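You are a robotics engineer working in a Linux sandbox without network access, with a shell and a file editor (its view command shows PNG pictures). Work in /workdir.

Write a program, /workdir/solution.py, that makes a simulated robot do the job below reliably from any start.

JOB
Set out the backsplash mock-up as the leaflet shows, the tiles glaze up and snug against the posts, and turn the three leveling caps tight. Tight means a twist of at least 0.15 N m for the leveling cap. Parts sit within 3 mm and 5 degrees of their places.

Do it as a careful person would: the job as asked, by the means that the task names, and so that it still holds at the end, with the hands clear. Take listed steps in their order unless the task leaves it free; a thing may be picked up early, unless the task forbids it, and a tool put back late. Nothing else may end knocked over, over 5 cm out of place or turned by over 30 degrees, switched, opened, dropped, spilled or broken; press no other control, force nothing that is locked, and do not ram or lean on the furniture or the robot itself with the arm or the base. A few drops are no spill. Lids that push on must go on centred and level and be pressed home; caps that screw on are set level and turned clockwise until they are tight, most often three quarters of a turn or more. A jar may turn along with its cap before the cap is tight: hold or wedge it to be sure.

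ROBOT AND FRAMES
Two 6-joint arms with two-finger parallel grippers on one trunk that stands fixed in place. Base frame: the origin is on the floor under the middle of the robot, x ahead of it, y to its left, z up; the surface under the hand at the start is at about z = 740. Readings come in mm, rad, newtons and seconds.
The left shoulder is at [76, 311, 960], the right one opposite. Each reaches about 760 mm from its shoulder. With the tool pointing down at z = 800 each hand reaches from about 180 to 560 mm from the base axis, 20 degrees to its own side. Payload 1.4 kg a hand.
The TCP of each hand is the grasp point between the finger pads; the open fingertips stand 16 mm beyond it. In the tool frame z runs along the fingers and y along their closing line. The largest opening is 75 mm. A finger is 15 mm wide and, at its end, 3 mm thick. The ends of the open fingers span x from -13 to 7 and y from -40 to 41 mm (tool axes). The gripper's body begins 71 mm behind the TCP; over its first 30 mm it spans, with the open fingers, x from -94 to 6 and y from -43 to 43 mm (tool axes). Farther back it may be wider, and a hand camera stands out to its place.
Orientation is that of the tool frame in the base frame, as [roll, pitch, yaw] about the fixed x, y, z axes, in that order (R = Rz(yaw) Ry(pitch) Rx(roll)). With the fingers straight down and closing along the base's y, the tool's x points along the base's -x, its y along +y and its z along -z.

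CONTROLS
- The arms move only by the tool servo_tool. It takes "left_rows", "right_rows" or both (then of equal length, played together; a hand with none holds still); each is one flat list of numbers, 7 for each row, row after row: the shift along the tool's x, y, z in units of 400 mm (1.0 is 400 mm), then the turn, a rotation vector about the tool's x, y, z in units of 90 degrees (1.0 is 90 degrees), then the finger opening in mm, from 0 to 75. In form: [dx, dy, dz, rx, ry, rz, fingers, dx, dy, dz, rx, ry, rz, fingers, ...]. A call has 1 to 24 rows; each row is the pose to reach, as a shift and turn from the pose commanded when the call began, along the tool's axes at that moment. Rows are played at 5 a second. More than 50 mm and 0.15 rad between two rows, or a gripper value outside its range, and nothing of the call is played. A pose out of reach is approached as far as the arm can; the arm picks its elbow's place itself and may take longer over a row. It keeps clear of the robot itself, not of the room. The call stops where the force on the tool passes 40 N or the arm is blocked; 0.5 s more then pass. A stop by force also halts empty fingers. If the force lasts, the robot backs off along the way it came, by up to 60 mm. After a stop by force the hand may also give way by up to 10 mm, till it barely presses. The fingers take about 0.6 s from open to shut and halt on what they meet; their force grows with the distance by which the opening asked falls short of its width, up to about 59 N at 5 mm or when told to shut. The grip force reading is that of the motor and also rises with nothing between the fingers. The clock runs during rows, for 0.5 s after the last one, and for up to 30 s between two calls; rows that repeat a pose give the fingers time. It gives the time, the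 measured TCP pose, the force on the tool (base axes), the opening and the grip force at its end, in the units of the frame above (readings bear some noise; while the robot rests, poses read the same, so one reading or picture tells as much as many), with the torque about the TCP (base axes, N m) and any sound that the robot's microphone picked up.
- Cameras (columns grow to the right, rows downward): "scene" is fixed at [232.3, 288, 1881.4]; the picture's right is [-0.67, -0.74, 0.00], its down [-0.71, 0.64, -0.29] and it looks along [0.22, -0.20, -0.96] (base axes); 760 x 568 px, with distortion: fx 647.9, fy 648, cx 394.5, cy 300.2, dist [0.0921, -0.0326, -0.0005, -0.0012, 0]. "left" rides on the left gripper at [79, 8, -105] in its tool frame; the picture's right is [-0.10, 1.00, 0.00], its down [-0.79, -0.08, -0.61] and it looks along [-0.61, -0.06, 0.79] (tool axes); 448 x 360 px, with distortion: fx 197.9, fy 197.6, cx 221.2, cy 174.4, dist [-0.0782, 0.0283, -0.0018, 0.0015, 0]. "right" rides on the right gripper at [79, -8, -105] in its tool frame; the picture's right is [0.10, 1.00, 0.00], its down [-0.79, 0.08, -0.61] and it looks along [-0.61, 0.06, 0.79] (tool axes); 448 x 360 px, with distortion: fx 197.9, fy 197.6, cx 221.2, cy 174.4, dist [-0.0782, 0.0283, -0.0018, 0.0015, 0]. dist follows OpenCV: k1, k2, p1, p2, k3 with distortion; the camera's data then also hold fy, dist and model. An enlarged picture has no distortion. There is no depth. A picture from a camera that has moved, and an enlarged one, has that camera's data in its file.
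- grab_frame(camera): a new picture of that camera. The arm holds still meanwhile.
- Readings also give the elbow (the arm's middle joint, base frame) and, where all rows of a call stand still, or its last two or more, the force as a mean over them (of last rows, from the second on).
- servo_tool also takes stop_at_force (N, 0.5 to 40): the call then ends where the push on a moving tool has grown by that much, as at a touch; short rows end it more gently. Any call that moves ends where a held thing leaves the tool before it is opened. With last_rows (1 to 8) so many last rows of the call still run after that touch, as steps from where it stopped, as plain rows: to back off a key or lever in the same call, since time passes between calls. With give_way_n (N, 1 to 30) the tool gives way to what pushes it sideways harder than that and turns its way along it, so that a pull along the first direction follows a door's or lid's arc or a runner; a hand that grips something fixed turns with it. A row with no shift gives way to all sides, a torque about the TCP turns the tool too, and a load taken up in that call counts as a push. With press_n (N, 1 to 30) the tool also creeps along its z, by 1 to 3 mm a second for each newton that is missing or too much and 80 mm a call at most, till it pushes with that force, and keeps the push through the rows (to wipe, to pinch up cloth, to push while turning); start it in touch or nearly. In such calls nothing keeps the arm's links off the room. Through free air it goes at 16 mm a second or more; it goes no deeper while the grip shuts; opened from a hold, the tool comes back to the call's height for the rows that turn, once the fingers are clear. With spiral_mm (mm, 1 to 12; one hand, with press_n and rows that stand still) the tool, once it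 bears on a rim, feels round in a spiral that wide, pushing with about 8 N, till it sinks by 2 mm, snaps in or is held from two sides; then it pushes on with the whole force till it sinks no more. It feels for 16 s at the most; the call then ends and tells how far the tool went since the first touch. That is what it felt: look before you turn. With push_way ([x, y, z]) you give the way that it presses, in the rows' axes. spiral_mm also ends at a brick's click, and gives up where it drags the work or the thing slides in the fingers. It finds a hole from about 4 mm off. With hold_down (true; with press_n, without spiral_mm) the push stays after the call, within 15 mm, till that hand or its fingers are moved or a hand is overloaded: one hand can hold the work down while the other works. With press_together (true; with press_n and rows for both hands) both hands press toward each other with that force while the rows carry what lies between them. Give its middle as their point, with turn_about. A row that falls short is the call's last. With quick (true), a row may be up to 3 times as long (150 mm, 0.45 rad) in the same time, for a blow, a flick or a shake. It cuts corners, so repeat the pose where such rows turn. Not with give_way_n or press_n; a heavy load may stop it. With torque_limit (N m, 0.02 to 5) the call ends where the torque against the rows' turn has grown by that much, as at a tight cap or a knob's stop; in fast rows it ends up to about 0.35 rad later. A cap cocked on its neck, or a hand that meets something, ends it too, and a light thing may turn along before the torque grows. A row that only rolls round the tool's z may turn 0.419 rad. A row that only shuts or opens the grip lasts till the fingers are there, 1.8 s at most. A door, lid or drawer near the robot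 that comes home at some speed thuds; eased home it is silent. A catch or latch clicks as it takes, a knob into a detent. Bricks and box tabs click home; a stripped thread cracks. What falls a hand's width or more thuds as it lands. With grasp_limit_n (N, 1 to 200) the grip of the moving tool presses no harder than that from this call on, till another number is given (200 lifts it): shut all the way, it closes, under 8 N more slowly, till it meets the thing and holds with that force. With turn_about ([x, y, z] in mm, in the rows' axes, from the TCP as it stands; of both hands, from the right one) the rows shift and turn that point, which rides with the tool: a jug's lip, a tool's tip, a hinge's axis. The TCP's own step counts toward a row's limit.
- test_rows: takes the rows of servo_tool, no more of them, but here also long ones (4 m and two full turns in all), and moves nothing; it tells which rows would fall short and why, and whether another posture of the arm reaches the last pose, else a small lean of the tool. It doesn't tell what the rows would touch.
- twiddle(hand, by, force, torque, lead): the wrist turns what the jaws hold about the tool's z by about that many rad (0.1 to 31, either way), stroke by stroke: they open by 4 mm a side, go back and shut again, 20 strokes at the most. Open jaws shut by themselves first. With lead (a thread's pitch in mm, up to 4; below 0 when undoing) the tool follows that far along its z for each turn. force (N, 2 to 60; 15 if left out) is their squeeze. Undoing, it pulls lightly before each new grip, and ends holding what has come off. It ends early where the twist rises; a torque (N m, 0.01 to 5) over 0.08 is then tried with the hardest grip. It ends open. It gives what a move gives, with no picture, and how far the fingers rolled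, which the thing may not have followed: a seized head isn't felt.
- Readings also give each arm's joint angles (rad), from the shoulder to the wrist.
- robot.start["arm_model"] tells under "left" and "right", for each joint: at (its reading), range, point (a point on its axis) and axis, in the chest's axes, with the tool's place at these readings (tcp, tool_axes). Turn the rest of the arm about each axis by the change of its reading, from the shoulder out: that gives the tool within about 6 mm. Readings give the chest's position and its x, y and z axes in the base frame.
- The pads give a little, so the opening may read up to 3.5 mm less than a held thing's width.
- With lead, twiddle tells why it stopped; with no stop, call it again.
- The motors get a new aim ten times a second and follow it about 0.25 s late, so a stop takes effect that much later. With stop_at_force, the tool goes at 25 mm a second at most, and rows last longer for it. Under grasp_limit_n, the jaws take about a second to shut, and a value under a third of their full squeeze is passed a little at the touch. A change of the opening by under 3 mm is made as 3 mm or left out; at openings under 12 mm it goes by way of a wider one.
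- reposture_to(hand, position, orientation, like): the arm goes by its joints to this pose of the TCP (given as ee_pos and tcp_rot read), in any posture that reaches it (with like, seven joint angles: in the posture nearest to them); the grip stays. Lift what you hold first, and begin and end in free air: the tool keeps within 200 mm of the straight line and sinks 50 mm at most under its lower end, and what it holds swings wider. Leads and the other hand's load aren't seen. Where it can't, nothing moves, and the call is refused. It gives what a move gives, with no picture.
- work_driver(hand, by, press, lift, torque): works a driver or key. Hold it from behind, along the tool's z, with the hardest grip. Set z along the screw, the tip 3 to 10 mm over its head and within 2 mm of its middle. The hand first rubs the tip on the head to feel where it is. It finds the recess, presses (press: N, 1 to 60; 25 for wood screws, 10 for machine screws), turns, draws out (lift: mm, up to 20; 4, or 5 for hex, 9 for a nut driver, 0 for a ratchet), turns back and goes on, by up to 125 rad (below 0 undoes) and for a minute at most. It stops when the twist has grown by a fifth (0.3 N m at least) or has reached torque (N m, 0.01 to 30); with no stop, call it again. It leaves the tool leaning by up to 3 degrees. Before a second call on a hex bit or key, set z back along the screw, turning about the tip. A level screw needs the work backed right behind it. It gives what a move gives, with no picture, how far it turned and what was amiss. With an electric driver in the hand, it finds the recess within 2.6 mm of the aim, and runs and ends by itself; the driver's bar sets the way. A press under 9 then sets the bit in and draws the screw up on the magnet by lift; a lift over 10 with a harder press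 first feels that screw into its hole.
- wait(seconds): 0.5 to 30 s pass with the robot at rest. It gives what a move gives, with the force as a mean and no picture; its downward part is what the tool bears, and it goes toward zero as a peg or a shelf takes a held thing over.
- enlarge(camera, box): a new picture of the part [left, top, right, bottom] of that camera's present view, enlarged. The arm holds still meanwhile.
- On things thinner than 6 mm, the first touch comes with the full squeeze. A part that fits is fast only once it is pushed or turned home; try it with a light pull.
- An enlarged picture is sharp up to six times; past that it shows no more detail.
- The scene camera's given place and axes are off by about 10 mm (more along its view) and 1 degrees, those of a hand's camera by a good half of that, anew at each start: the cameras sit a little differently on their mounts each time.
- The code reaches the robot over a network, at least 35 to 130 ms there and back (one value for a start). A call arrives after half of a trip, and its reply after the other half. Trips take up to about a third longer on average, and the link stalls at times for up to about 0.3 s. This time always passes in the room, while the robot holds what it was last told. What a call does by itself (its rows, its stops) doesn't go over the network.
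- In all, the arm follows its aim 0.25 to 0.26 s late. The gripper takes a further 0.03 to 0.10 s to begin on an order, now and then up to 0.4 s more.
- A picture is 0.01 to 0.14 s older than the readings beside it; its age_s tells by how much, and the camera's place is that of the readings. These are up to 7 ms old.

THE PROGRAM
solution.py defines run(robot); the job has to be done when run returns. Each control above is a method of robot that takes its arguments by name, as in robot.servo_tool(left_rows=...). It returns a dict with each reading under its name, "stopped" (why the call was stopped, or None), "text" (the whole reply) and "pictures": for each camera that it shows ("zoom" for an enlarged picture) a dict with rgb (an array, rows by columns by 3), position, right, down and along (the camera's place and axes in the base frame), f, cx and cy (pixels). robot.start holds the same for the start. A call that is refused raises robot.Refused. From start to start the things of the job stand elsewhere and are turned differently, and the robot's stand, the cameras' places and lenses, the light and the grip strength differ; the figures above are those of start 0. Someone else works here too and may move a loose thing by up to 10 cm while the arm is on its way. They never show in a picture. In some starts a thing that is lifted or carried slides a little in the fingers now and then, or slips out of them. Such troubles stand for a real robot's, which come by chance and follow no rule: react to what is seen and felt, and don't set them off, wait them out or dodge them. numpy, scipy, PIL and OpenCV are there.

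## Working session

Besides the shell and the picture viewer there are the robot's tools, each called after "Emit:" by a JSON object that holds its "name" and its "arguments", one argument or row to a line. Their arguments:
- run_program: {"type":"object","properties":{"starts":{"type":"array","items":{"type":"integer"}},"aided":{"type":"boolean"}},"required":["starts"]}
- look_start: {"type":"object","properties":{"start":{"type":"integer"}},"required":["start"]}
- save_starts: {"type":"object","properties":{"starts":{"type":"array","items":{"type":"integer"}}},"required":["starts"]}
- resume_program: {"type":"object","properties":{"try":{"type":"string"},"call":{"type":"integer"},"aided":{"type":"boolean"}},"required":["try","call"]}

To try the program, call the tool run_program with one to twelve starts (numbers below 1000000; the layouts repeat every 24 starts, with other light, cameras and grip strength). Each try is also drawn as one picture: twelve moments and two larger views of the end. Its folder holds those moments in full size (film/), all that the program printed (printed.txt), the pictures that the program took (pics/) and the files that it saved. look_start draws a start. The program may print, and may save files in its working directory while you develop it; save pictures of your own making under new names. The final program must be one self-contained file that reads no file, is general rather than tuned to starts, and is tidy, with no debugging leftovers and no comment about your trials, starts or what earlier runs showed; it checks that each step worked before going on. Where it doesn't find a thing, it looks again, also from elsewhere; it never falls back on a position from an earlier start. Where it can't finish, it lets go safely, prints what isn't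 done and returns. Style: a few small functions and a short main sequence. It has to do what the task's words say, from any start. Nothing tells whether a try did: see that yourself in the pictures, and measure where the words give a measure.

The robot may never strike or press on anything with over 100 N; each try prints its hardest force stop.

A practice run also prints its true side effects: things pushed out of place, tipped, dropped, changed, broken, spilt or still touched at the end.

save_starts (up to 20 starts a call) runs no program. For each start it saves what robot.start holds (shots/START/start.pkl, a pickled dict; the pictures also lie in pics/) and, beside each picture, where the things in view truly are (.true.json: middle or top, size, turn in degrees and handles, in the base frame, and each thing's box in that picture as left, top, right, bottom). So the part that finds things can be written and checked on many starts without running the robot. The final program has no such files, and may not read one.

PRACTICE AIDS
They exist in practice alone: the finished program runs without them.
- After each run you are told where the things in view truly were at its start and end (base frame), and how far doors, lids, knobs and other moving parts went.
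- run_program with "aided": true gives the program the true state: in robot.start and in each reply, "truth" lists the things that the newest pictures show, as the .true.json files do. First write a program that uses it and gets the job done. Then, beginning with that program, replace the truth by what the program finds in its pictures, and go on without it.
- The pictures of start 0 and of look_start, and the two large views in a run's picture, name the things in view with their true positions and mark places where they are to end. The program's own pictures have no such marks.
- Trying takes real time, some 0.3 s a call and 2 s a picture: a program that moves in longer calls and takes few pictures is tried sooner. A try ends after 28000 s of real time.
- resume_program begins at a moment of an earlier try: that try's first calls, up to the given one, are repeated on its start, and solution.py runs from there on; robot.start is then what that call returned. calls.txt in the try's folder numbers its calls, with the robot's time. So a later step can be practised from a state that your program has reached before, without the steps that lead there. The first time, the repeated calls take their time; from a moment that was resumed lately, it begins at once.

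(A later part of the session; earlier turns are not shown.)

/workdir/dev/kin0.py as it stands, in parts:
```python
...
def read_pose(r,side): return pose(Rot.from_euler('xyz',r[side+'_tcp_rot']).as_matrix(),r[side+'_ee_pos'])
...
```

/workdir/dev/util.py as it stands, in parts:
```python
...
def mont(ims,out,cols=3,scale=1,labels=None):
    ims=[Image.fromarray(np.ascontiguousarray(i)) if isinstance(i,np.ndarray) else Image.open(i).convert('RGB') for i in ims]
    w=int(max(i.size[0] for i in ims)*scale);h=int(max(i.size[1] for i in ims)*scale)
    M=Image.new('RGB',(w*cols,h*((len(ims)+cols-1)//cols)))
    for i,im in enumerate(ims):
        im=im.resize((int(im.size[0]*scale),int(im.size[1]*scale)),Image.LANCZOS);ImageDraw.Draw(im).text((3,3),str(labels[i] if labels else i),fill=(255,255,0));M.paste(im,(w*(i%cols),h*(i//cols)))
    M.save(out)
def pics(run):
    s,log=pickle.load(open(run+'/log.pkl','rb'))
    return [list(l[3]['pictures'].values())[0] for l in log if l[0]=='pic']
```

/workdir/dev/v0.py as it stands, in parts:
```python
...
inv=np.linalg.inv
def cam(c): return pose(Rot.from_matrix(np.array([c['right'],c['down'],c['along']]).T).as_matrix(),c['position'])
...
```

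```bash
cd /workdir; cat dev/kin0.py; cat dev/util.py; cat dev/v0.py
```

```text
import numpy as np, pickle, time
from scipy.spatial.transform import Rotation as Rot
np.set_printoptions(precision=3,suppress=True,linewidth=170)
J=[0,1,3,4,5,6]
def pose(R,p):
    T=np.eye(4);T[:3,:3]=R;T[:3,3]=p;return T
def rotv(v): return Rot.from_rotvec(v).as_matrix()
def logR(R): return Rot.from_matrix(R).as_rotvec()
def Rz(a): return rotv([0,0,a])
def Ry(a): return rotv([0,a,0])
def Rx(a): return rotv([a,0,0])
DOWN=np.diag([-1.,1,-1])
class Kin:
    def __init__(s,start,side):
        m=start['arm_model'][side]
        C=np.array(start['chest axes']).T; c=np.array(start['chest position'])
        s.at=np.array(m['at'])[J]; s.rng=np.array(m['range'])[J]
        s.pt=np.array(m['point'])[J]@C.T+c; s.ax=np.array(m['axis'])[J]@C.T
        s.ax/=np.linalg.norm(s.ax,axis=1)[:,None]
        s.T0=pose(Rot.from_matrix(C@np.array(m['tool_axes']).T).as_matrix(),C@np.array(m['tcp'])+c)
    def fk(s,q,jac=False):
        T=np.eye(4);A=[];P=[]
        for i in range(6):
            A.append(T[:3,:3]@s.ax[i]);P.append(T[:3,:3]@s.pt[i]+T[:3,3])
            R=rotv(s.ax[i]*(q[i]-s.at[i]));T=T@pose(R,s.pt[i]-R@s.pt[i])
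        T=T@s.T0
        if not jac: return T
        A=np.array(A);P=np.array(P)
        return T,np.vstack([np.cross(A,T[:3,3]-P).T,A.T])
    def ik(s,T,q):
        q=np.array(q,float);W=np.array([1,1,1,200,200,200.])
        for _ in range(60):
            F,Jm=s.fk(q,True);e=np.r_[T[:3,3]-F[:3,3],logR(T[:3,:3]@F[:3,:3].T)]*W
            if np.linalg.norm(e)<.01:break
            Jm=Jm*W[:,None];d=np.linalg.solve(Jm.T@Jm+25*np.eye(6),Jm.T@e)
            q=np.clip(q+d/max(1,np.abs(d).max()/.3),s.rng[:,0],s.rng[:,1])
        return q,np.linalg.norm(e)
def read_pose(r,side): return pose(Rot.from_euler('xyz',r[side+'_tcp_rot']).as_matrix(),r[side+'_ee_pos'])
def read_q(r,side): return np.array(r[side+'_joint angles'])[J]
class Arm0:
    def __init__(s,robot,side,log):
        s.robot=robot;s.side=side;s.kin=Kin(robot.start,side);s.cmd=read_pose(robot.start,side);s.w=75.;s.log=log;s.r=robot.start
    def go(s,T,w=None,step=40,hold=0,**kw):
        w=s.w if w is None else w
        d=T[:3,3]-s.cmd[:3,3];rv=logR(s.cmd[:3,:3].T@T[:3,:3])
        n=int(max(1,np.ceil(np.linalg.norm(d)/step),np.ceil(np.linalg.norm(rv)/.14)))
        path=[pose(s.cmd[:3,:3]@rotv(rv*k/n),s.cmd[:3,3]+d*k/n) for k in range(1,n+1)]+[T]*hold
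        for i in range(0,len(path),24):
            rows=[]
            for P in path[i:i+24]:
                D=np.linalg.inv(s.cmd)@P;rows+=list(D[:3,3]/400)+list(logR(D[:3,:3])/(np.pi/2))+[w]
            s.r=s.robot.servo_tool(**{s.side+'_rows':[float(x) for x in rows]},**kw);s.cmd=P
            s.log.append(('go',s.side,P,w,s.r))
        s.w=w
        M=read_pose(s.r,s.side);q=read_q(s.r,s.side);qc,e=s.kin.ik(s.cmd,q)
        print(s.side,'t',s.r['time'],'cmd',s.cmd[:3,3],'err',M[:3,3]-s.cmd[:3,3],np.degrees(logR(M[:3,:3]@s.cmd[:3,:3].T)),'dq',np.degrees(q-qc),'fk',s.kin.fk(q)[:3,3]-M[:3,3],'F',s.r[s.side+'_contact_force'],s.r['stopped'])
        return s.r
    def pic(s,box=None,cam=None):
        cam=cam or s.side
        r=s.robot.grab_frame(camera=cam) if box is None else s.robot.enlarge(camera=cam,box=[int(b) for b in box])
        s.log.append(('pic',cam,box,r,s.r));return r
    def aim(s,p,yaw=0,lean=0):
        p=np.array(p,float);b=s.kin.pt[0];az=np.arctan2(p[1]-b[1],p[0]-b[0])
        return pose(Rz(az)@Ry(-np.radians(lean))@Rz(np.radians(yaw))@DOWN,p)
    def zoom(s,p,k):
        M=read_pose(s.r,s.side);c=s.robot.start['pictures'][s.side]
        C=np.linalg.inv(read_pose(s.robot.start,s.side))@pose(np.array([c['right'],c['down'],c['along']]).T,c['position'])
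        x=(np.linalg.inv(M@C)@np.r_[p,1])[:3];u=np.array([c['cx'],c['cy']])+c['f']*x[:2]/x[2]
        h=np.array([224,180])/k;u=np.clip(u,h,np.array([448,360])-h)
        return s.pic(np.r_[u-h,u+h])
def goq(A,q,w=None):
    q0,_=A.kin.ik(A.cmd,read_q(A.r,A.side));w=A.w if w is None else w
    n=1
    while True:
        path=[A.kin.fk(q0+(q-q0)*k/n) for k in range(n+1)]
        if all(np.linalg.norm(a[:3,3]-b[:3,3])<45 and np.linalg.norm(logR(a[:3,:3].T@b[:3,:3]))<.14 for a,b in zip(path,path[1:])):break
        n+=1
    path=path[1:]
    for i in range(0,len(path),24):
        rows=[]
        for P in path[i:i+24]:
            D=np.linalg.inv(A.cmd)@P;rows+=list(D[:3,3]/400)+list(logR(D[:3,:3])/(np.pi/2))+[w]
        A.r=A.robot.servo_tool(**{A.side+'_rows':[float(x) for x in rows]});A.cmd=P
        A.log.append(('go',A.side,P,w,A.r))
    print(A.side,'q',q,'dq',np.degrees(read_q(A.r,A.side)-q),A.r[A.side+'_ee_pos'],A.r['stopped'])
def proj(c,P):
    x=(np.atleast_2d(P)-c['position'])@np.array([c['right'],c['down'],c['along']]).T
    return np.array([c['cx'],c['cy']])+c['f']*x[:,:2]/x[:,2:]
def play(A,qs,tag=None,w=None,**kw):
    rows=[];w=A.w if w is None else w
    for q in qs:
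        P=A.kin.fk(q);D=np.linalg.inv(A.cmd)@P;rows+=list(D[:3,3]/400)+list(logR(D[:3,:3])/(np.pi/2))+[w]
    A.r=A.robot.servo_tool(**{A.side+'_rows':[float(x) for x in rows]},**kw);A.cmd=P
    A.log.append(('play',tag,np.array(qs),{k:v for k,v in A.r.items() if k.startswith(A.side) or k in('time','stopped')}))
    return A.r
import pickle,numpy as np,cv2,glob
from PIL import Image,ImageDraw
np.set_printoptions(precision=3,suppress=True,linewidth=170)
def mont(ims,out,cols=3,scale=1,labels=None):
    ims=[Image.fromarray(np.ascontiguousarray(i)) if isinstance(i,np.ndarray) else Image.open(i).convert('RGB') for i in ims]
    w=int(max(i.size[0] for i in ims)*scale);h=int(max(i.size[1] for i in ims)*scale)
    M=Image.new('RGB',(w*cols,h*((len(ims)+cols-1)//cols)))
    for i,im in enumerate(ims):
        im=im.resize((int(im.size[0]*scale),int(im.size[1]*scale)),Image.LANCZOS);ImageDraw.Draw(im).text((3,3),str(labels[i] if labels else i),fill=(255,255,0));M.paste(im,(w*(i%cols),h*(i//cols)))
    M.save(out)
def pics(run):
    s,log=pickle.load(open(run+'/log.pkl','rb'))
    return [list(l[3]['pictures'].values())[0] for l in log if l[0]=='pic']
from util import *
exec(open('/workdir/dev/kin0.py').read())
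from scipy.ndimage import gaussian_filter1d
inv=np.linalg.inv
def cam(c): return pose(Rot.from_matrix(np.array([c['right'],c['down'],c['along']]).T).as_matrix(),c['position'])
def pr(c,T,X):
    x=(X@T[:3,:3].T+T[:3,3]);return np.array([c['cx'],c['cy']])+c['f']*x[:,:2]/np.maximum(x[:,2:],1)
def samples(segs,step):
    X=[];D=[];K=[]
    for a,b,k in segs:
        a=np.array(a,float);b=np.array(b,float);L=np.linalg.norm(b-a);n=max(2,int(L/step))
        X.append(a+(b-a)*((np.arange(n)+.5)/n)[:,None]);D.append(np.tile((b-a)/L,(n,1)));K+=[k]*n
    return np.vstack(X),np.vstack(D),np.array(K)
cor=[[-185,-80,0],[185,-80,0],[185,80,0],[-185,80,0.]]
SEG=[(cor[i],cor[(i+1)%4],0) for i in range(4)]+[([-172,52,0],[172,52,0],1),([-154,-46,0],[-154,66,0],1),([154,-46,0],[154,66,0],1)]+[([a,0,0],[b,0,0],1) for a,b in((-172,-122),(-86,-18),(18,86),(122,172))]
def hmask(c,side):
    m=np.zeros(c['rgb'].shape[:2],np.uint8)
    for P in ([[178,148],[166,148],[70,265],[70,360],[178,360]],[[270,152],[286,152],[375,255],[375,360],[270,360]],[[70,260],[375,260],[375,360],[70,360]]):
        cv2.fillPoly(m,[np.int32(P)],1)
    return cv2.dilate(m,np.ones((15,15)))
def fit(c,T,radii,mask,use=(0,1)):
    X,D,K=samples(SEG,3);im=c['rgb'].astype(np.float32)
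    g=np.log(im[...,2]+10);lum=np.log(im.mean(2)+10);h,w=g.shape
    for rad in radii:
        u=pr(c,T,X);d=pr(c,T,X+D*.5)-u;d/=np.linalg.norm(d,axis=1)[:,None]+1e-9;n=np.c_[d[:,1],-d[:,0]]
        eye=inv(T)[:3,3];out=np.cross(D,[0,0,1]);sil=((eye-X)*out).sum(1)<0
        ok=(u>4).all(1)&(u<[w-5,h-5]).all(1)&((X@T[2,:3]+T[2,3])>20)
        ok[ok]=mask[u[ok,1].astype(int),u[ok,0].astype(int)]==0
        ok&=((K==0)&(sil|(rad>4)))|((K==1)&(rad<=6))
        s=np.arange(-rad-3,rad+3.01,.25);q=(u[ok,None]+s[None,:,None]*n[ok,None]).astype(np.float32)
        def prof(I): return sum(cv2.remap(I,q[...,0]+np.float32(t*d[ok,0:1]),q[...,1]+np.float32(t*d[ok,1:2]),cv2.INTER_CUBIC,borderMode=cv2.BORDER_REPLICATE) for t in(-1,0,1))/3
        r=np.where(K[ok,None]==0,gaussian_filter1d(prof(g),3 if rad<8 else 6,order=1,axis=1)*8,gaussian_filter1d(prof(lum),3,order=2,axis=1)*60)
        r=r*(np.abs(s)<=rad);k=np.clip(r.argmax(1),1,len(s)-2);i=np.arange(len(k));a,b,e=r[i,k-1],r[i,k],r[i,k+1]
        off=s[k]+.25*np.clip((a-e)/(2*(a-2*b+e)-1e-9),-1,1);wt=np.clip(b/.1,0,1)**2*(b>.03)*np.where(K[ok]==1,1,.3)
        tgt=u[ok]+off[:,None]*n[ok];N=n[ok];Xo=X[ok]
        for it in range(8):
            x=Xo@T[:3,:3].T+T[:3,3];res=((tgt-pr(c,T,Xo))*N).sum(1)
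            gx=c['f']/x[:,2:]*np.c_[N,-(N*x[:,:2]).sum(1)/x[:,2]];Jm=np.c_[gx,np.cross(x-[0,0,130],gx)]
            sc=max(.25,rad/6*.7**it);W=wt/(1+(res/sc)**2)**2/sc**2
            H=(Jm*W[:,None]).T@Jm;dx=np.linalg.solve(H+np.diag([.05]*3+[500]*3),Jm.T@(W*res))
            R=rotv(dx[3:]);T=pose(R,dx[:3]+[0,0,130]-R@[0,0,130])@T
    return T,H,res,wt,tgt,K[ok]
def draw(c,T,tgt=None,k=2):
    im=cv2.resize(c['rgb'],None,fx=k,fy=k,interpolation=cv2.INTER_CUBIC);X,D,K=samples(SEG,3)
    X=np.vstack([X,[[x,0,z] for x in(-104,0,104) for z in (0,10,36)],[[x,-60,z] for x in(-165,165) for z in (0,10)]])
    for p in pr(c,T,X[(X@T[2,:3]+T[2,3])>20]): cv2.circle(im,tuple(np.int32((p+.5)*k-.5)),1,(0,255,0),-1)
    return im
```

View /workdir/start0/pics/000_scene.png

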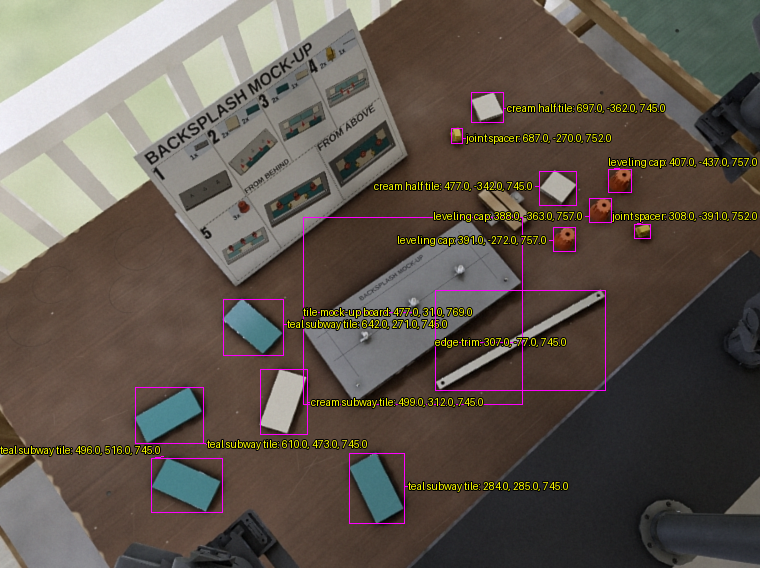

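```bash
cd /workdir; ls pics | head -50; ls runs/008_start26 runs/008_start26/pics | head -80; cat dev/e5.py; python3 -c "
import json
d=json.load(open('shots/2/pics/000_scene.true.json'))
print(json.dumps(d)[:5000])"
```

```text
runs/008_start26:
calls.txt
film
film.png
log.pkl
pics
printed.txt
solution.py

runs/008_start26/pics:
000_left.json
000_left.png
000_right.json
000_right.png
000_scene.json
000_scene.png
001_zoom.json
001_zoom.png
002_zoom.json
002_zoom.png
003_zoom.json
003_zoom.png
004_zoom.json
004_zoom.png
005_zoom.json
005_zoom.png
006_zoom.json
006_zoom.png
007_zoom.json
007_zoom.png
009_zoom.json
009_zoom.png
010_zoom.json
010_zoom.png
012_zoom.json
012_zoom.png
015_zoom.json
015_zoom.png
016_zoom.json
016_zoom.png
018_zoom.json
018_zoom.png
022_zoom.json
022_zoom.png
023_zoom.json
023_zoom.png
025_zoom.json
025_zoom.png
026_zoom.json
026_zoom.png
029_zoom.json
029_zoom.png
030_zoom.json
030_zoom.png
032_zoom.json
032_zoom.png
033_zoom.json
033_zoom.png
037_zoom.json
037_zoom.png
def run(robot):
    log=[]
    A=Arm0(robot,'right',log);c=robot.start['pictures']['scene'];q=np.array([0,0.5,1.5,1,1.57,0])
    def sz(p,k,off=(0,0)):
        u=proj(c,np.array(p,float))[0]+off;h=np.array([380,284])/k;u=np.clip(u,h,np.array([760,568])-h);A.pic(np.r_[u-h,u+h],'scene')
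    for p in ([266,-288,752],[732,-482,752],[359,-487,757],[468,-224,775],[408,-285,765],[640,-424,745],[520,-370,755]): sz(p,6)
    P=np.array([380,-330,900.]);d=P-c['position'];d/=np.linalg.norm(d)
    z=np.array([0,0,-1.]);z-=d*(z@d);z/=np.linalg.norm(z)
    R1=np.array([np.cross(d,z),d,z]).T
    for R in (R1,R1@Rz(np.pi/2)):
        goq(A,A.kin.ik(pose(R,P),q)[0],w=75);sz(P+[0,0,50],2);sz(P,5)
        A.go(A.cmd,w=0,hold=3);sz(P,6)
    A.go(A.aim([400,-200,900],lean=20),w=75)
    post=np.array([468,-224,775.])
    for yaw,lean,dz in((0,30,45),(-80,-30,50),(70,-30,50),(60,25,45)):
        T=A.aim(post,yaw=yaw);T[:3,:3]=T[:3,:3]@Ry(-np.radians(lean));T[:3,3]+=[0,0,dz]
        if lean<0:T[:3,3]-=T[:3,0]*55
        qq,e=A.kin.ik(T,q);print(e,T[:3,:3]@[-.61,0,.79]);goq(A,qq);A.pic([0,0,448,360]);A.zoom(post,4)
    A.go(A.aim([400,-200,950],lean=20));goq(A,np.array([-0.9,-0.2,1.8,1.3,1.57,0]))
    A.pic([0,0,760,568],'scene')
    pickle.dump((robot.start,log),open('log.pkl','wb'))
{"time_s": 0.0, "things": [{"name": "tile mock-up board", "centre": [468.0, -120.0, 769.0], "size": [370.0, 160.0, 58.0], "yaw": -90.0, "tilt": 0, "foot_top_z": [740.0, 798.0], "box": [273, 201, 435, 401]}, {"name": "cream half tile", "centre": [557.0, -482.0, 745.0], "size": [48.0, 50.0, 10.0], "yaw": -92.0, "tilt": 0, "foot_top_z": [740.0, 750.0], "box": [474, 446, 528, 495]}, {"name": "teal subway tile", "centre": [311.0, 109.0, 745.0], "size": [100.0, 50.0, 10.0], "yaw": 104.0, "tilt": 0, "foot_top_z": [740.0, 750.0], "box": [185, 204, 230, 250]}, {"name": "teal subway tile", "centre": [474.0, 283.0, 745.0], "size": [100.0, 50.0, 10.0], "yaw": 130.0, "tilt": 0, "foot_top_z": [740.0, 750.0]}, {"name": "cream half tile", "centre": [457.0, -454.0, 745.0], "size": [48.0, 50.0, 10.0], "yaw": -92.0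, "tilt": 0, "foot_top_z": [740.0, 750.0], "box": [391, 453, 443, 503]}, {"name": "teal subway tile", "centre": [604.0, 217.0, 745.0], "size": [100.0, 50.0, 10.0], "yaw": 57.0, "tilt": 0, "foot_top_z": [740.0, 750.0], "box": [333, 138, 371, 174]}, {"name": "cream subway tile", "centre": [460.0, 145.0, 745.0], "size": [100.0, 50.0, 10.0], "yaw": -119.0, "tilt": 0, "foot_top_z": [740.0, 750.0], "box": [276, 194, 306, 214]}, {"name": "teal subway tile", "centre": [280.0, 292.0, 745.0], "size": [100.0, 50.0, 10.0], "yaw": 140.0, "tilt": 0, "foot_top_z": [740.0, 750.0], "box": [144, 160, 203, 185]}, {"name": "joint spacer", "centre": [266.0, -288.0, 752.0], "size": [20.0, 20.0, 25.0], "yaw": 54.0, "tilt": 0, "foot_top_z": [740.0, 765.0], "box": [222, 406, 243, 425]}, {"name": "joint spacer", "centre": [732.0, -482.0, 752.0], "size": [20.0, 20.0, 25.0], "yaw": -59.0, "tilt": 0, "foot_top_z": [740.0, 765.0], "box": [611, 410, 633, 433]}, {"name": "edge trim", "centre": [636.0, -259.0, 745.0], "size": [348.0, 14.0, 11.0], "yaw": -96.0, "tilt": 0, "foot_top_z": [740.0, 751.0], "box": [436, 244, 529, 424]}, {"name": "leveling cap", "centre": [250.0, -224.0, 757.0], "size": [36.0, 36.0, 35.0], "yaw": 5.0, "tilt": 0, "foot_top_z": [740.0, 775.0], "box": [197, 365, 227, 399]}, {"name": "leveling cap", "centre": [283.0, -368.0, 757.0], "size": [36.0, 36.0, 35.0], "yaw": 31.0, "tilt": 0, "foot_top_z": [740.0, 775.0], "box": [245, 444, 275, 482]}, {"name": "leveling cap", "centre": [359.0, -487.0, 757.0], "size": [36.0, 36.0, 35.0], "yaw": -165.0, "tilt": 0, "foot_top_z": [740.0, 775.0], "box": [334, 509, 365, 551]}]}
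```

```bash
cd /workdir/dev; python3 -c "
from util import *
P=pics('../runs/008_start26')
print(len(P))
mont([p['rgb'] for p in P[:7]],'/tmp/a.png',cols=3,scale=.7)
mont([p['rgb'] for p in P[7:13]],'/tmp/b.png',cols=3,scale=.7)
mont([p['rgb'] for p in P[13:21]],'/tmp/c.png',cols=4,scale=1)
for i,p in enumerate(P): print(i,p['f'],p['cx'],p['cy'],p['position'],p['along'])
"
```

```text
22
0 4244.5 1738.8 -402.2 [ 287.7 -978.5 1128.3] [ 0.296  0.886 -0.356]
1 4248.3 -1184.7 -508.4 [ 287.7 -978.5 1128.3] [ 0.296  0.886 -0.356]
2 4260.2 1013.2 -951.9 [ 287.7 -978.5 1128.3] [ 0.296  0.886 -0.356]
3 4225.9 720.5 12.8 [ 287.7 -978.5 1128.3] [ 0.296  0.886 -0.356]
4 4246.1 954.8 -212.6 [ 287.7 -978.5 1128.3] [ 0.296  0.886 -0.356]
5 4237.0 -526.9 -469.5 [ 287.7 -978.5 1128.3] [ 0.296  0.886 -0.356]
6 4226.6 224.3 -380.4 [ 287.7 -978.5 1128.3] [ 0.296  0.886 -0.356]
7 1421.1 627.1 417.7 [ 287.7 -978.5 1128.3] [ 0.296  0.886 -0.356]
8 3552.8 992.9 367.9 [ 287.7 -978.5 1128.3] [ 0.296  0.886 -0.356]
9 4225.9 1106.8 383.8 [ 287.7 -978.5 1128.3] [ 0.296  0.886 -0.356]
10 1421.1 627.1 417.7 [ 287.7 -978.5 1128.3] [ 0.296  0.886 -0.356]
11 3552.8 992.9 367.9 [ 287.7 -978.5 1128.3] [ 0.296  0.886 -0.356]
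12 4225.9 1106.8 383.8 [ 287.7 -978.5 1128.3] [ 0.296  0.886 -0.356]
13 187.3 222.4 172.2 [ 352.6 -253.8  875.9] [ 0.902  0.227 -0.367]
14 763.1 205.5 444.8 [ 352.6 -253.8  875.9] [ 0.902  0.227 -0.367]
15 187.3 222.4 172.2 [ 470.1 -254.4  931. ] [ 0.122 -0.116 -0.986]
16 760.9 213.4 456.2 [ 470.1 -254.4  931. ] [ 0.122 -0.116 -0.986]
17 187.3 222.4 172.2 [ 483.9 -192.6  923.7] [ 0.035  0.188 -0.982]
18 750.2 138.7 515.8 [ 483.9 -192.5  923.6] [ 0.035  0.188 -0.982]
19 187.3 222.4 172.2 [ 437.1 -335.7  880. ] [ 0.233  0.849 -0.474]
20 770.5 221.3 375.3 [ 437.  -335.8  880. ] [ 0.233  0.849 -0.474]
21 715.7 393.0 299.7 [ 287.7 -978.5 1128.3] [ 0.296  0.886 -0.356]
```

View /tmp/a.png

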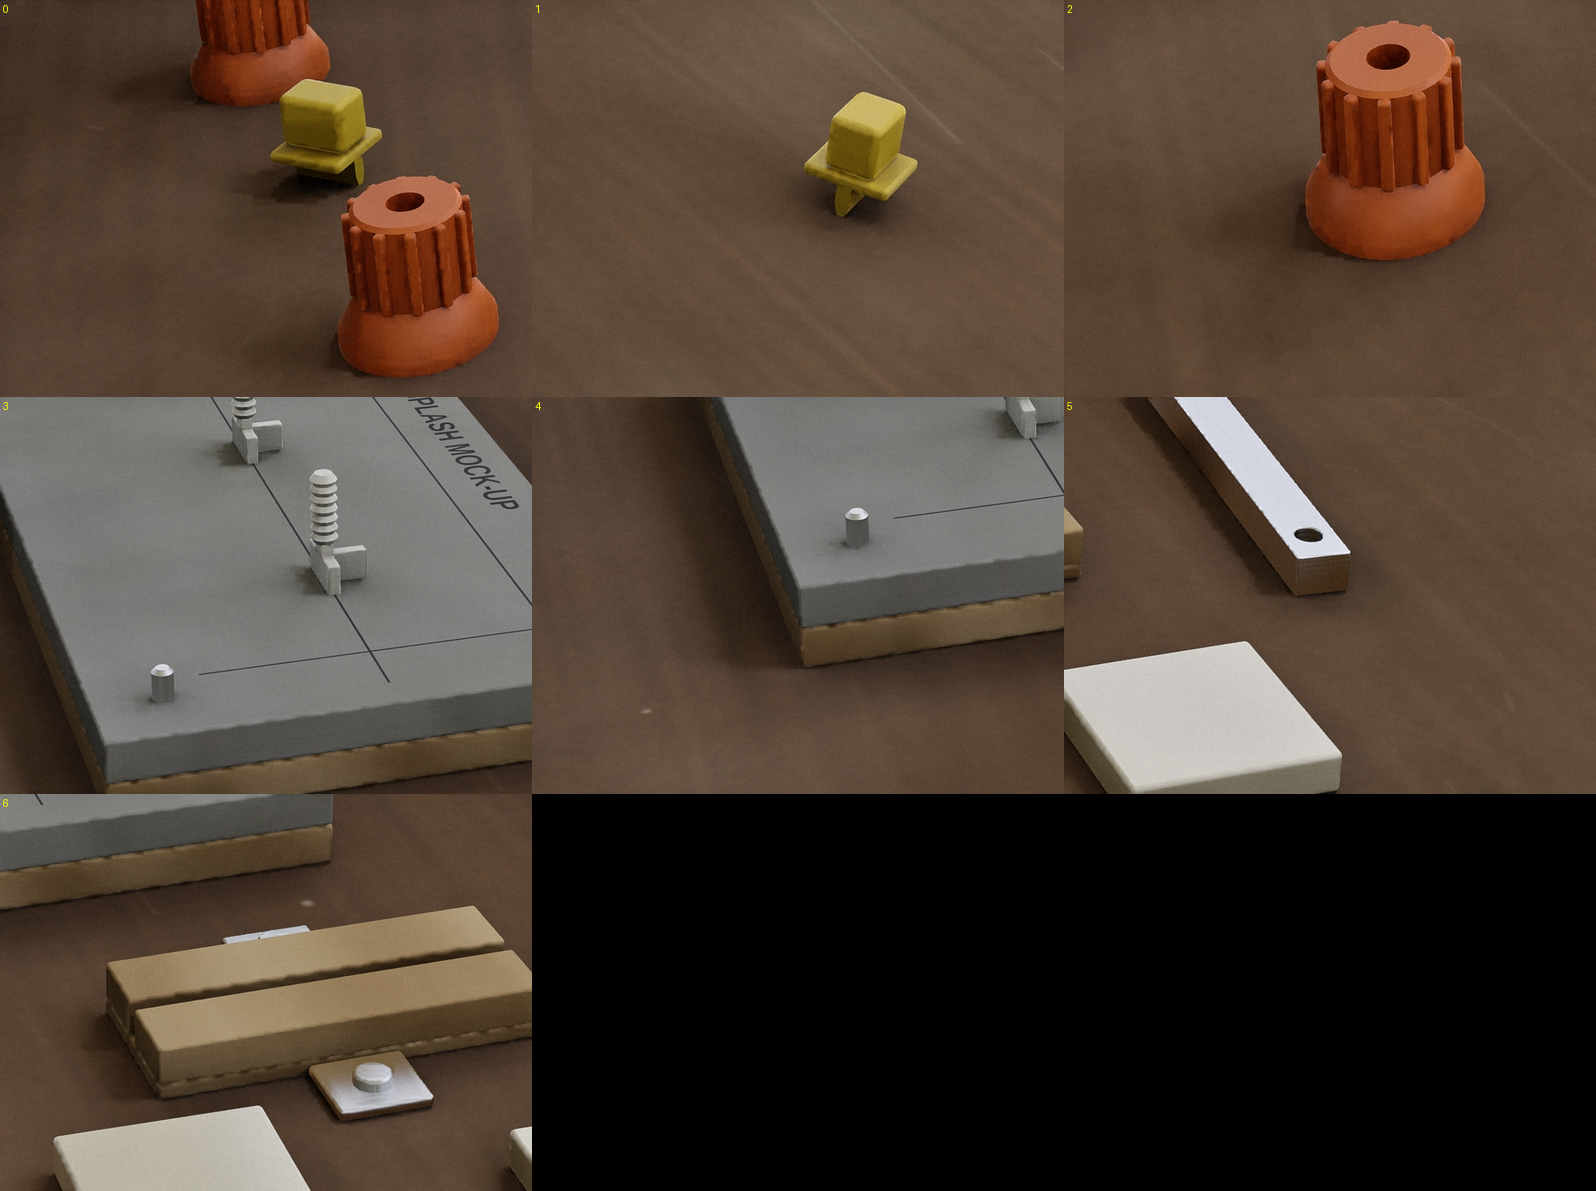

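View /tmp/b.png

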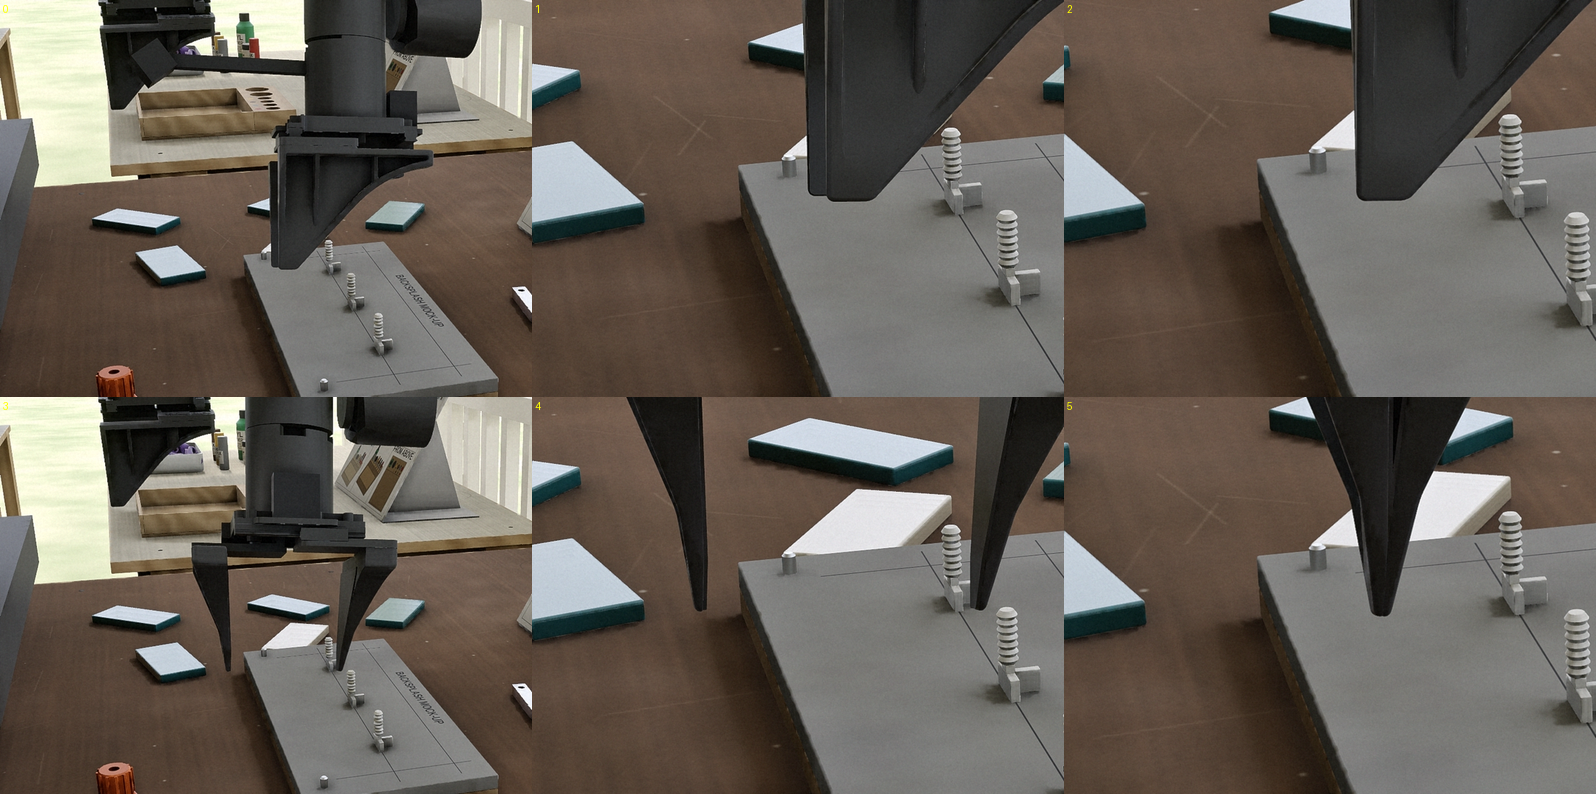

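View /tmp/c.png

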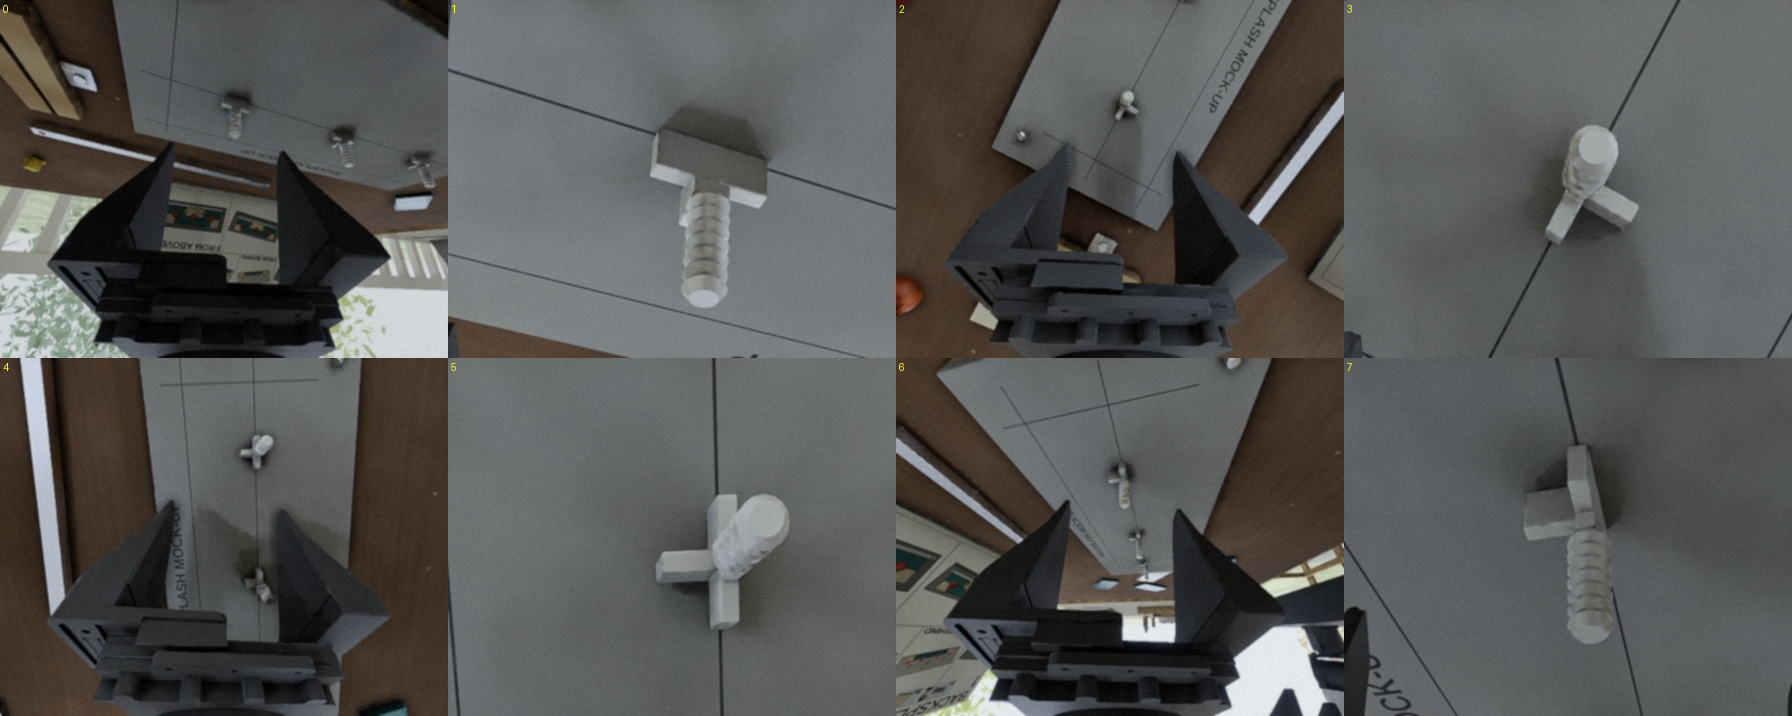

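```bash
cd /workdir/dev; python3 -c "
from util import *
K=list(range(12))+list(range(24,36))
mont([f'../shots/{k}/pics/000_scene.png' for k in K],'/tmp/a.png',cols=6,scale=.4,labels=K)
mont([f'../shots/{k}/pics/000_right.png' for k in K],'/tmp/b.png',cols=6,scale=.65,labels=K)
import json
for k in K:
    T={}
    for c in ('scene','left','right'):
        for t in json.load(open(f'../shots/{k}/pics/000_{c}.true.json'))['things']: T[(t['name'],tuple(t['centre']))]=t
    print(k,len(T),[(t['name'],t['centre'],t['yaw'],t['tilt']) for t in T.values() if t['tilt']>0])
"
```

```text
0 14 []
1 14 []
2 14 []
3 14 []
4 14 [('joint spacer', [439.0, -376.0, 749.0], -169.0, 106)]
5 14 []
6 14 []
7 14 []
8 14 []
9 14 []
10 14 []
11 14 []
24 14 []
25 14 []
26 14 []
27 14 []
28 14 [('joint spacer', [439.0, -376.0, 749.0], -169.0, 106)]
29 14 []
30 14 []
31 14 []
32 14 []
33 14 []
34 14 []
35 14 []
```

View /tmp/a.png

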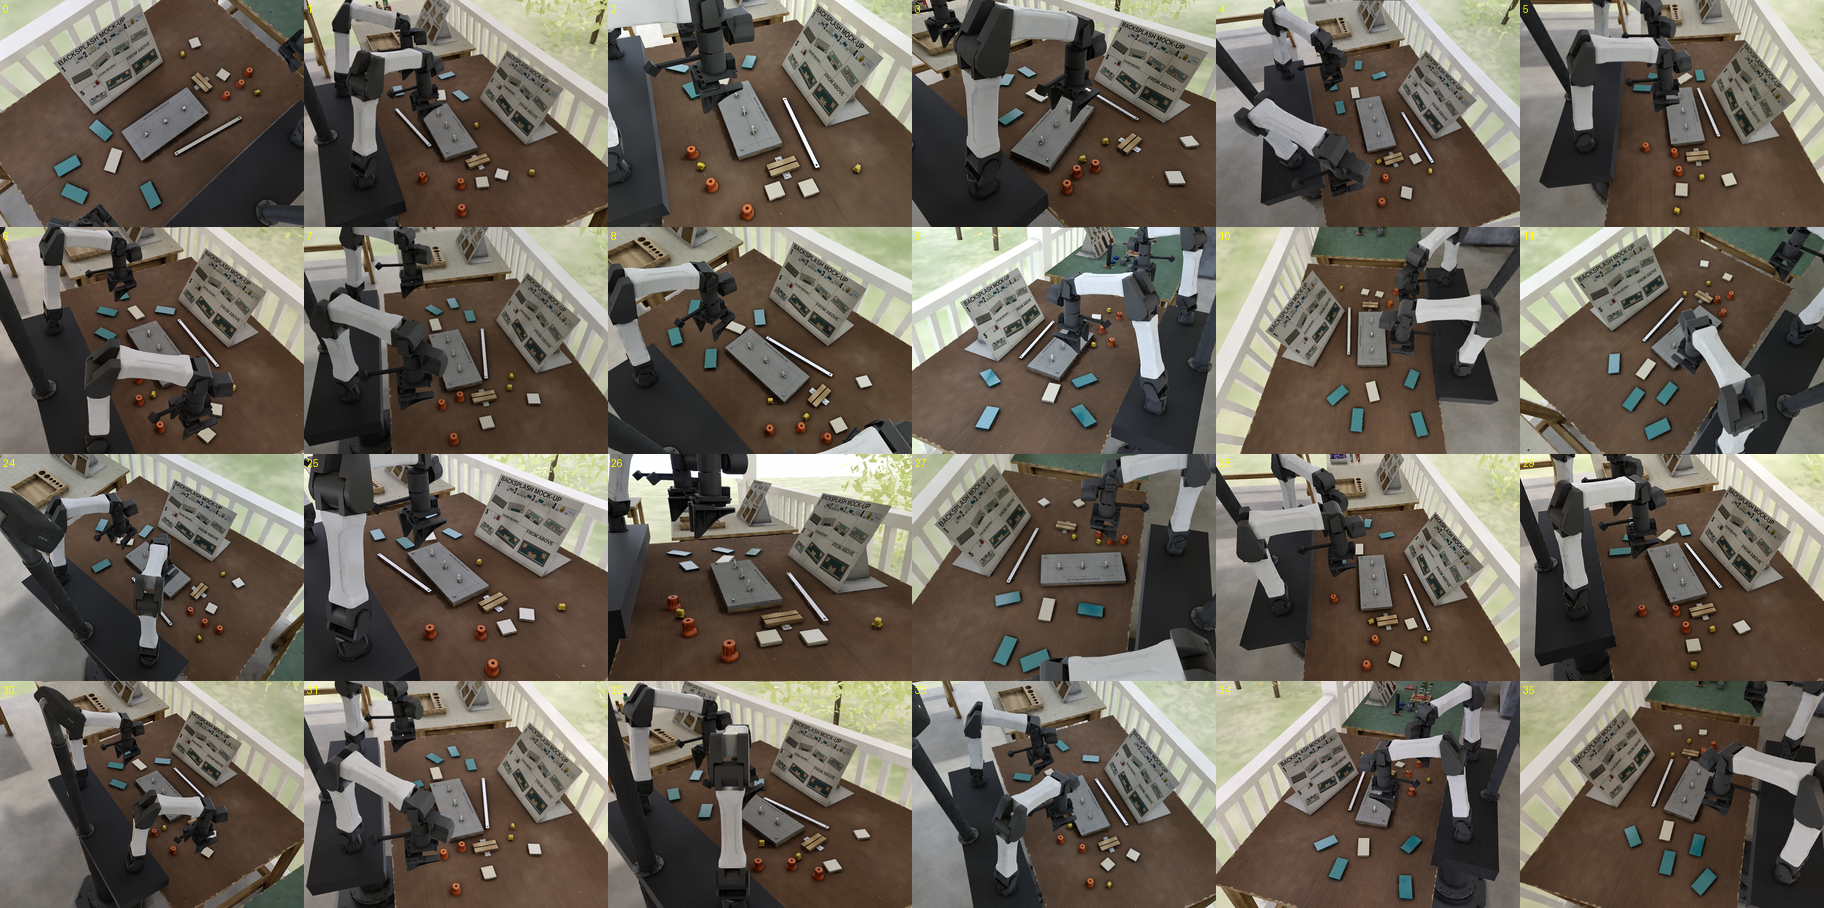

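View /tmp/b.png

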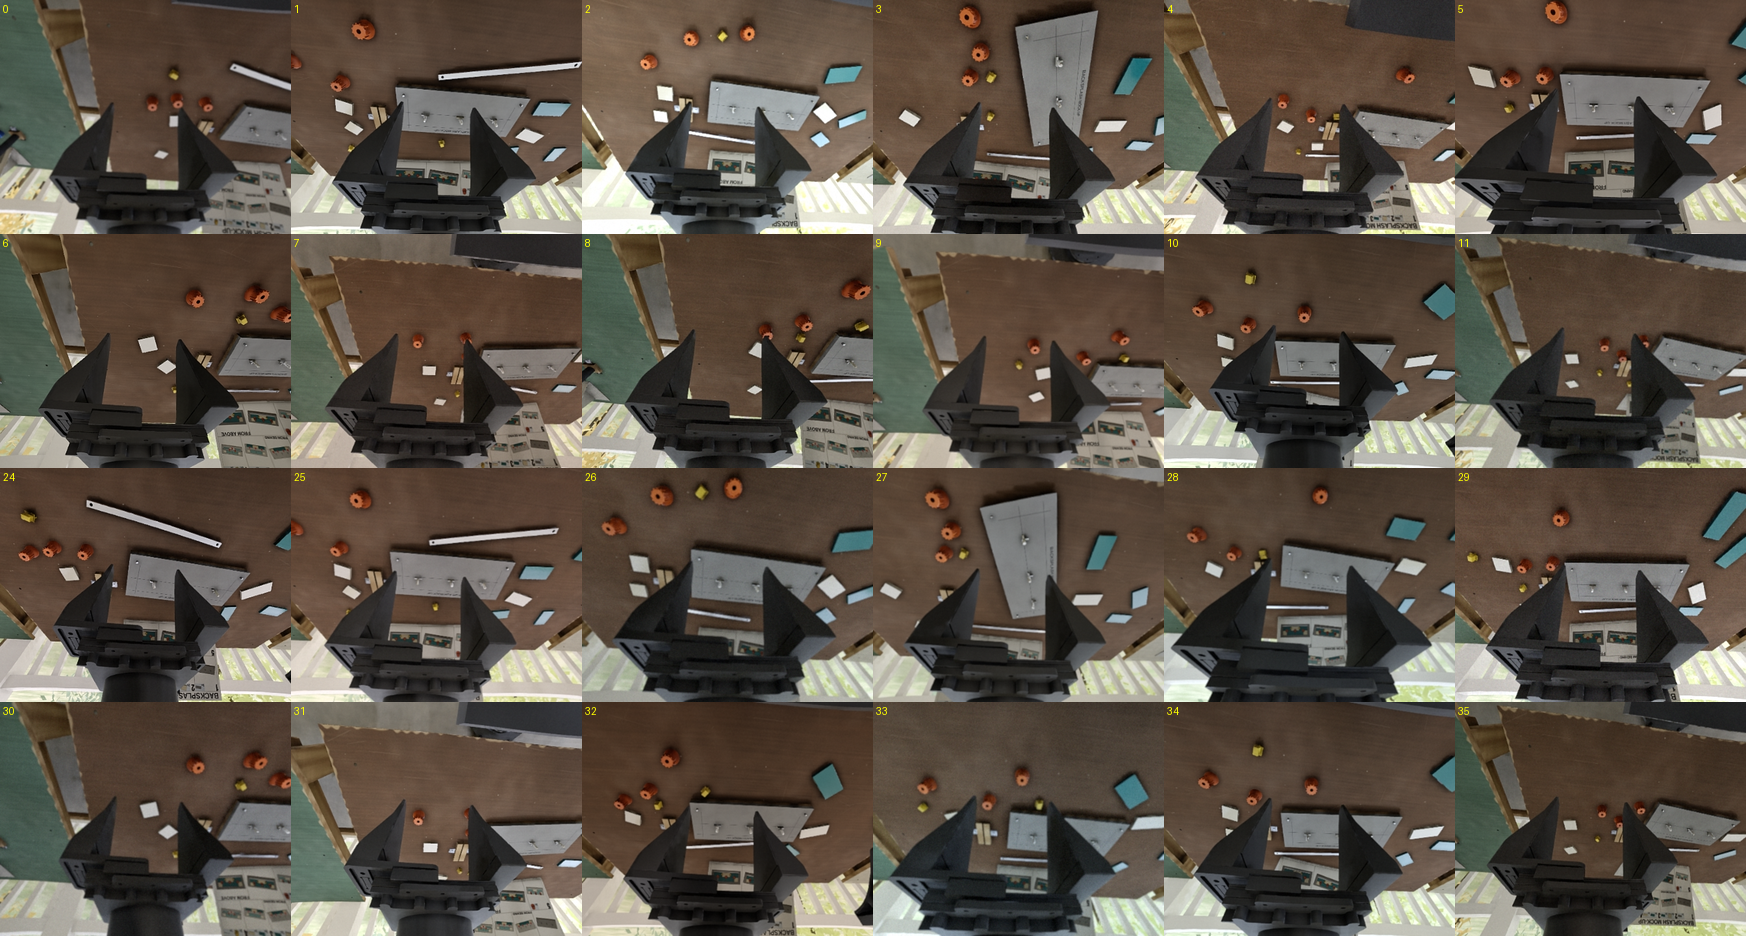

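```bash
cd /workdir/dev; cat > m6.py <<'E'
from v0 import *
K=list(range(12))+list(range(24,36))
for k in K:
    s=pickle.load(open(f'../shots/{k}/start.pkl','rb'))
    o=[]
    for side in('left','right'):
        c=s['pictures'][side];C=inv(read_pose(s,side))@cam(c)
        o.append(f"{C[:3,3].round(1)} {C[:3,2].round(2)} f{c['f']:.0f} {c['cx']:.0f} {c['cy']:.0f} w{s[side+'_width']}")
    print(k,*o)
print(s['pictures']['left'].keys(), s['pictures']['left'].get('dist'))
E
python3 m6.py
```

```text
0 [  78.9    6.9 -104.4] [-0.61 -0.06  0.79] f198 221 174 w75.0 [  79.    -8.  -105.5] [-0.61  0.06  0.79] f198 221 174 w75.0
1 [  80.     7.7 -104.4] [-0.61 -0.06  0.79] f198 221 174 w75.1 [  79.4   -7.6 -105.7] [-0.61  0.06  0.79] f198 221 174 w75.1
2 [  78.6    7.7 -104.6] [-0.61 -0.06  0.79] f198 221 174 w75.0 [  79.3   -7.6 -105.4] [-0.61  0.06  0.79] f198 221 174 w75.0
3 [  78.7    7.5 -104.3] [-0.61 -0.06  0.79] f198 221 174 w75.0 [  79.1   -7.8 -105.4] [-0.61  0.06  0.79] f198 221 174 w75.0
4 [  78.9    7.4 -104.6] [-0.61 -0.06  0.79] f198 221 174 w75.0 [  79.2   -7.8 -105.2] [-0.61  0.06  0.79] f198 221 174 w75.0
5 [  79.8    7.2 -104.4] [-0.61 -0.06  0.79] f198 221 174 w75.0 [  79.3   -8.1 -105.3] [-0.61  0.06  0.79] f198 221 174 w75.0
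6 [  78.3    7.7 -104.8] [-0.61 -0.06  0.79] f198 221 174 w75.0 [  79.1   -7.7 -105.8] [-0.61  0.06  0.79] f198 221 174 w75.0
7 [  79.5    7.2 -104.6] [-0.61 -0.06  0.79] f198 221 174 w75.0 [  79.5   -8.  -105.4] [-0.61  0.06  0.79] f198 221 174 w75.0
8 [  79.6    8.1 -104.8] [-0.61 -0.06  0.79] f198 221 174 w74.9 [  79.6   -7.7 -105.3] [-0.61  0.06  0.79] f198 221 174 w74.9
9 [  79.3    8.2 -104.7] [-0.61 -0.06  0.79] f198 221 174 w74.9 [  79.3   -7.4 -105.5] [-0.61  0.06  0.79] f198 221 174 w74.9
10 [  79.6    7.4 -104.6] [-0.61 -0.06  0.79] f198 221 174 w74.9 [  79.5   -8.  -105.9] [-0.61  0.06  0.79] f198 221 174 w74.9
11 [  76.6    6.8 -100.6] [-0.61 -0.06  0.79] f198 221 174 w75.1 [  79.5   -8.1 -105.5] [-0.61  0.06  0.79] f198 221 174 w75.1
24 [  79.2    8.4 -104.6] [-0.61 -0.06  0.79] f198 221 174 w74.9 [  79.5   -7.6 -105.2] [-0.61  0.06  0.79] f198 221 174 w74.9
25 [  79.8    8.3 -104.6] [-0.61 -0.06  0.79] f198 221 174 w75.0 [  79.3   -7.7 -105.4] [-0.61  0.06  0.79] f198 221 174 w75.0
26 [  79.3    7.  -104.7] [-0.61 -0.06  0.79] f198 221 174 w75.1 [  79.3   -7.8 -105.3] [-0.61  0.06  0.79] f198 221 174 w75.1
27 [  79.8    7.2 -104.3] [-0.61 -0.06  0.79] f198 221 174 w75.0 [  79.3   -7.8 -105.6] [-0.61  0.06  0.79] f198 221 174 w75.0
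28 [  79.6    7.2 -104.4] [-0.61 -0.06  0.79] f198 221 174 w74.9 [  79.4   -7.8 -105.4] [-0.61  0.06  0.79] f198 221 174 w74.9
29 [  79.7    8.5 -104.1] [-0.61 -0.06  0.79] f198 221 174 w75.0 [  79.2   -7.7 -105.2] [-0.61  0.06  0.79] f198 221 174 w75.0
30 [  79.8    7.9 -104.7] [-0.61 -0.06  0.79] f198 221 174 w75.0 [  79.3   -8.  -105.5] [-0.61  0.06  0.79] f198 221 174 w75.0
31 [  78.9    7.6 -104.4] [-0.61 -0.06  0.79] f198 221 174 w74.9 [  79.3   -7.9 -105.4] [-0.61  0.06  0.79] f198 221 174 w74.9
32 [  79.4    8.3 -104.5] [-0.61 -0.06  0.79] f198 221 174 w75.2 [  79.3   -7.6 -105.4] [-0.61  0.06  0.79] f198 221 174 w75.2
33 [  78.9    7.  -104.4] [-0.61 -0.06  0.79] f198 221 174 w75.0 [  79.2   -7.9 -105.5] [-0.61  0.06  0.79] f198 221 174 w75.0
34 [  78.8    8.2 -104.4] [-0.61 -0.06  0.79] f198 221 174 w75.0 [  78.8   -7.7 -105.3] [-0.61  0.06  0.79] f198 221 174 w75.0
35 [  79.6    7.  -104.4] [-0.61 -0.06  0.79] f198 221 174 w75.0 [  79.5   -7.7 -105.3] [-0.61  0.06  0.79] f198 221 174 w75.0
dict_keys(['position', 'right', 'down', 'along', 'f', 'cx', 'cy', 'fy', 'dist', 'model', 'age_s', 'rgb']) [-0.078  0.028 -0.002  0.002  0.   ]
```

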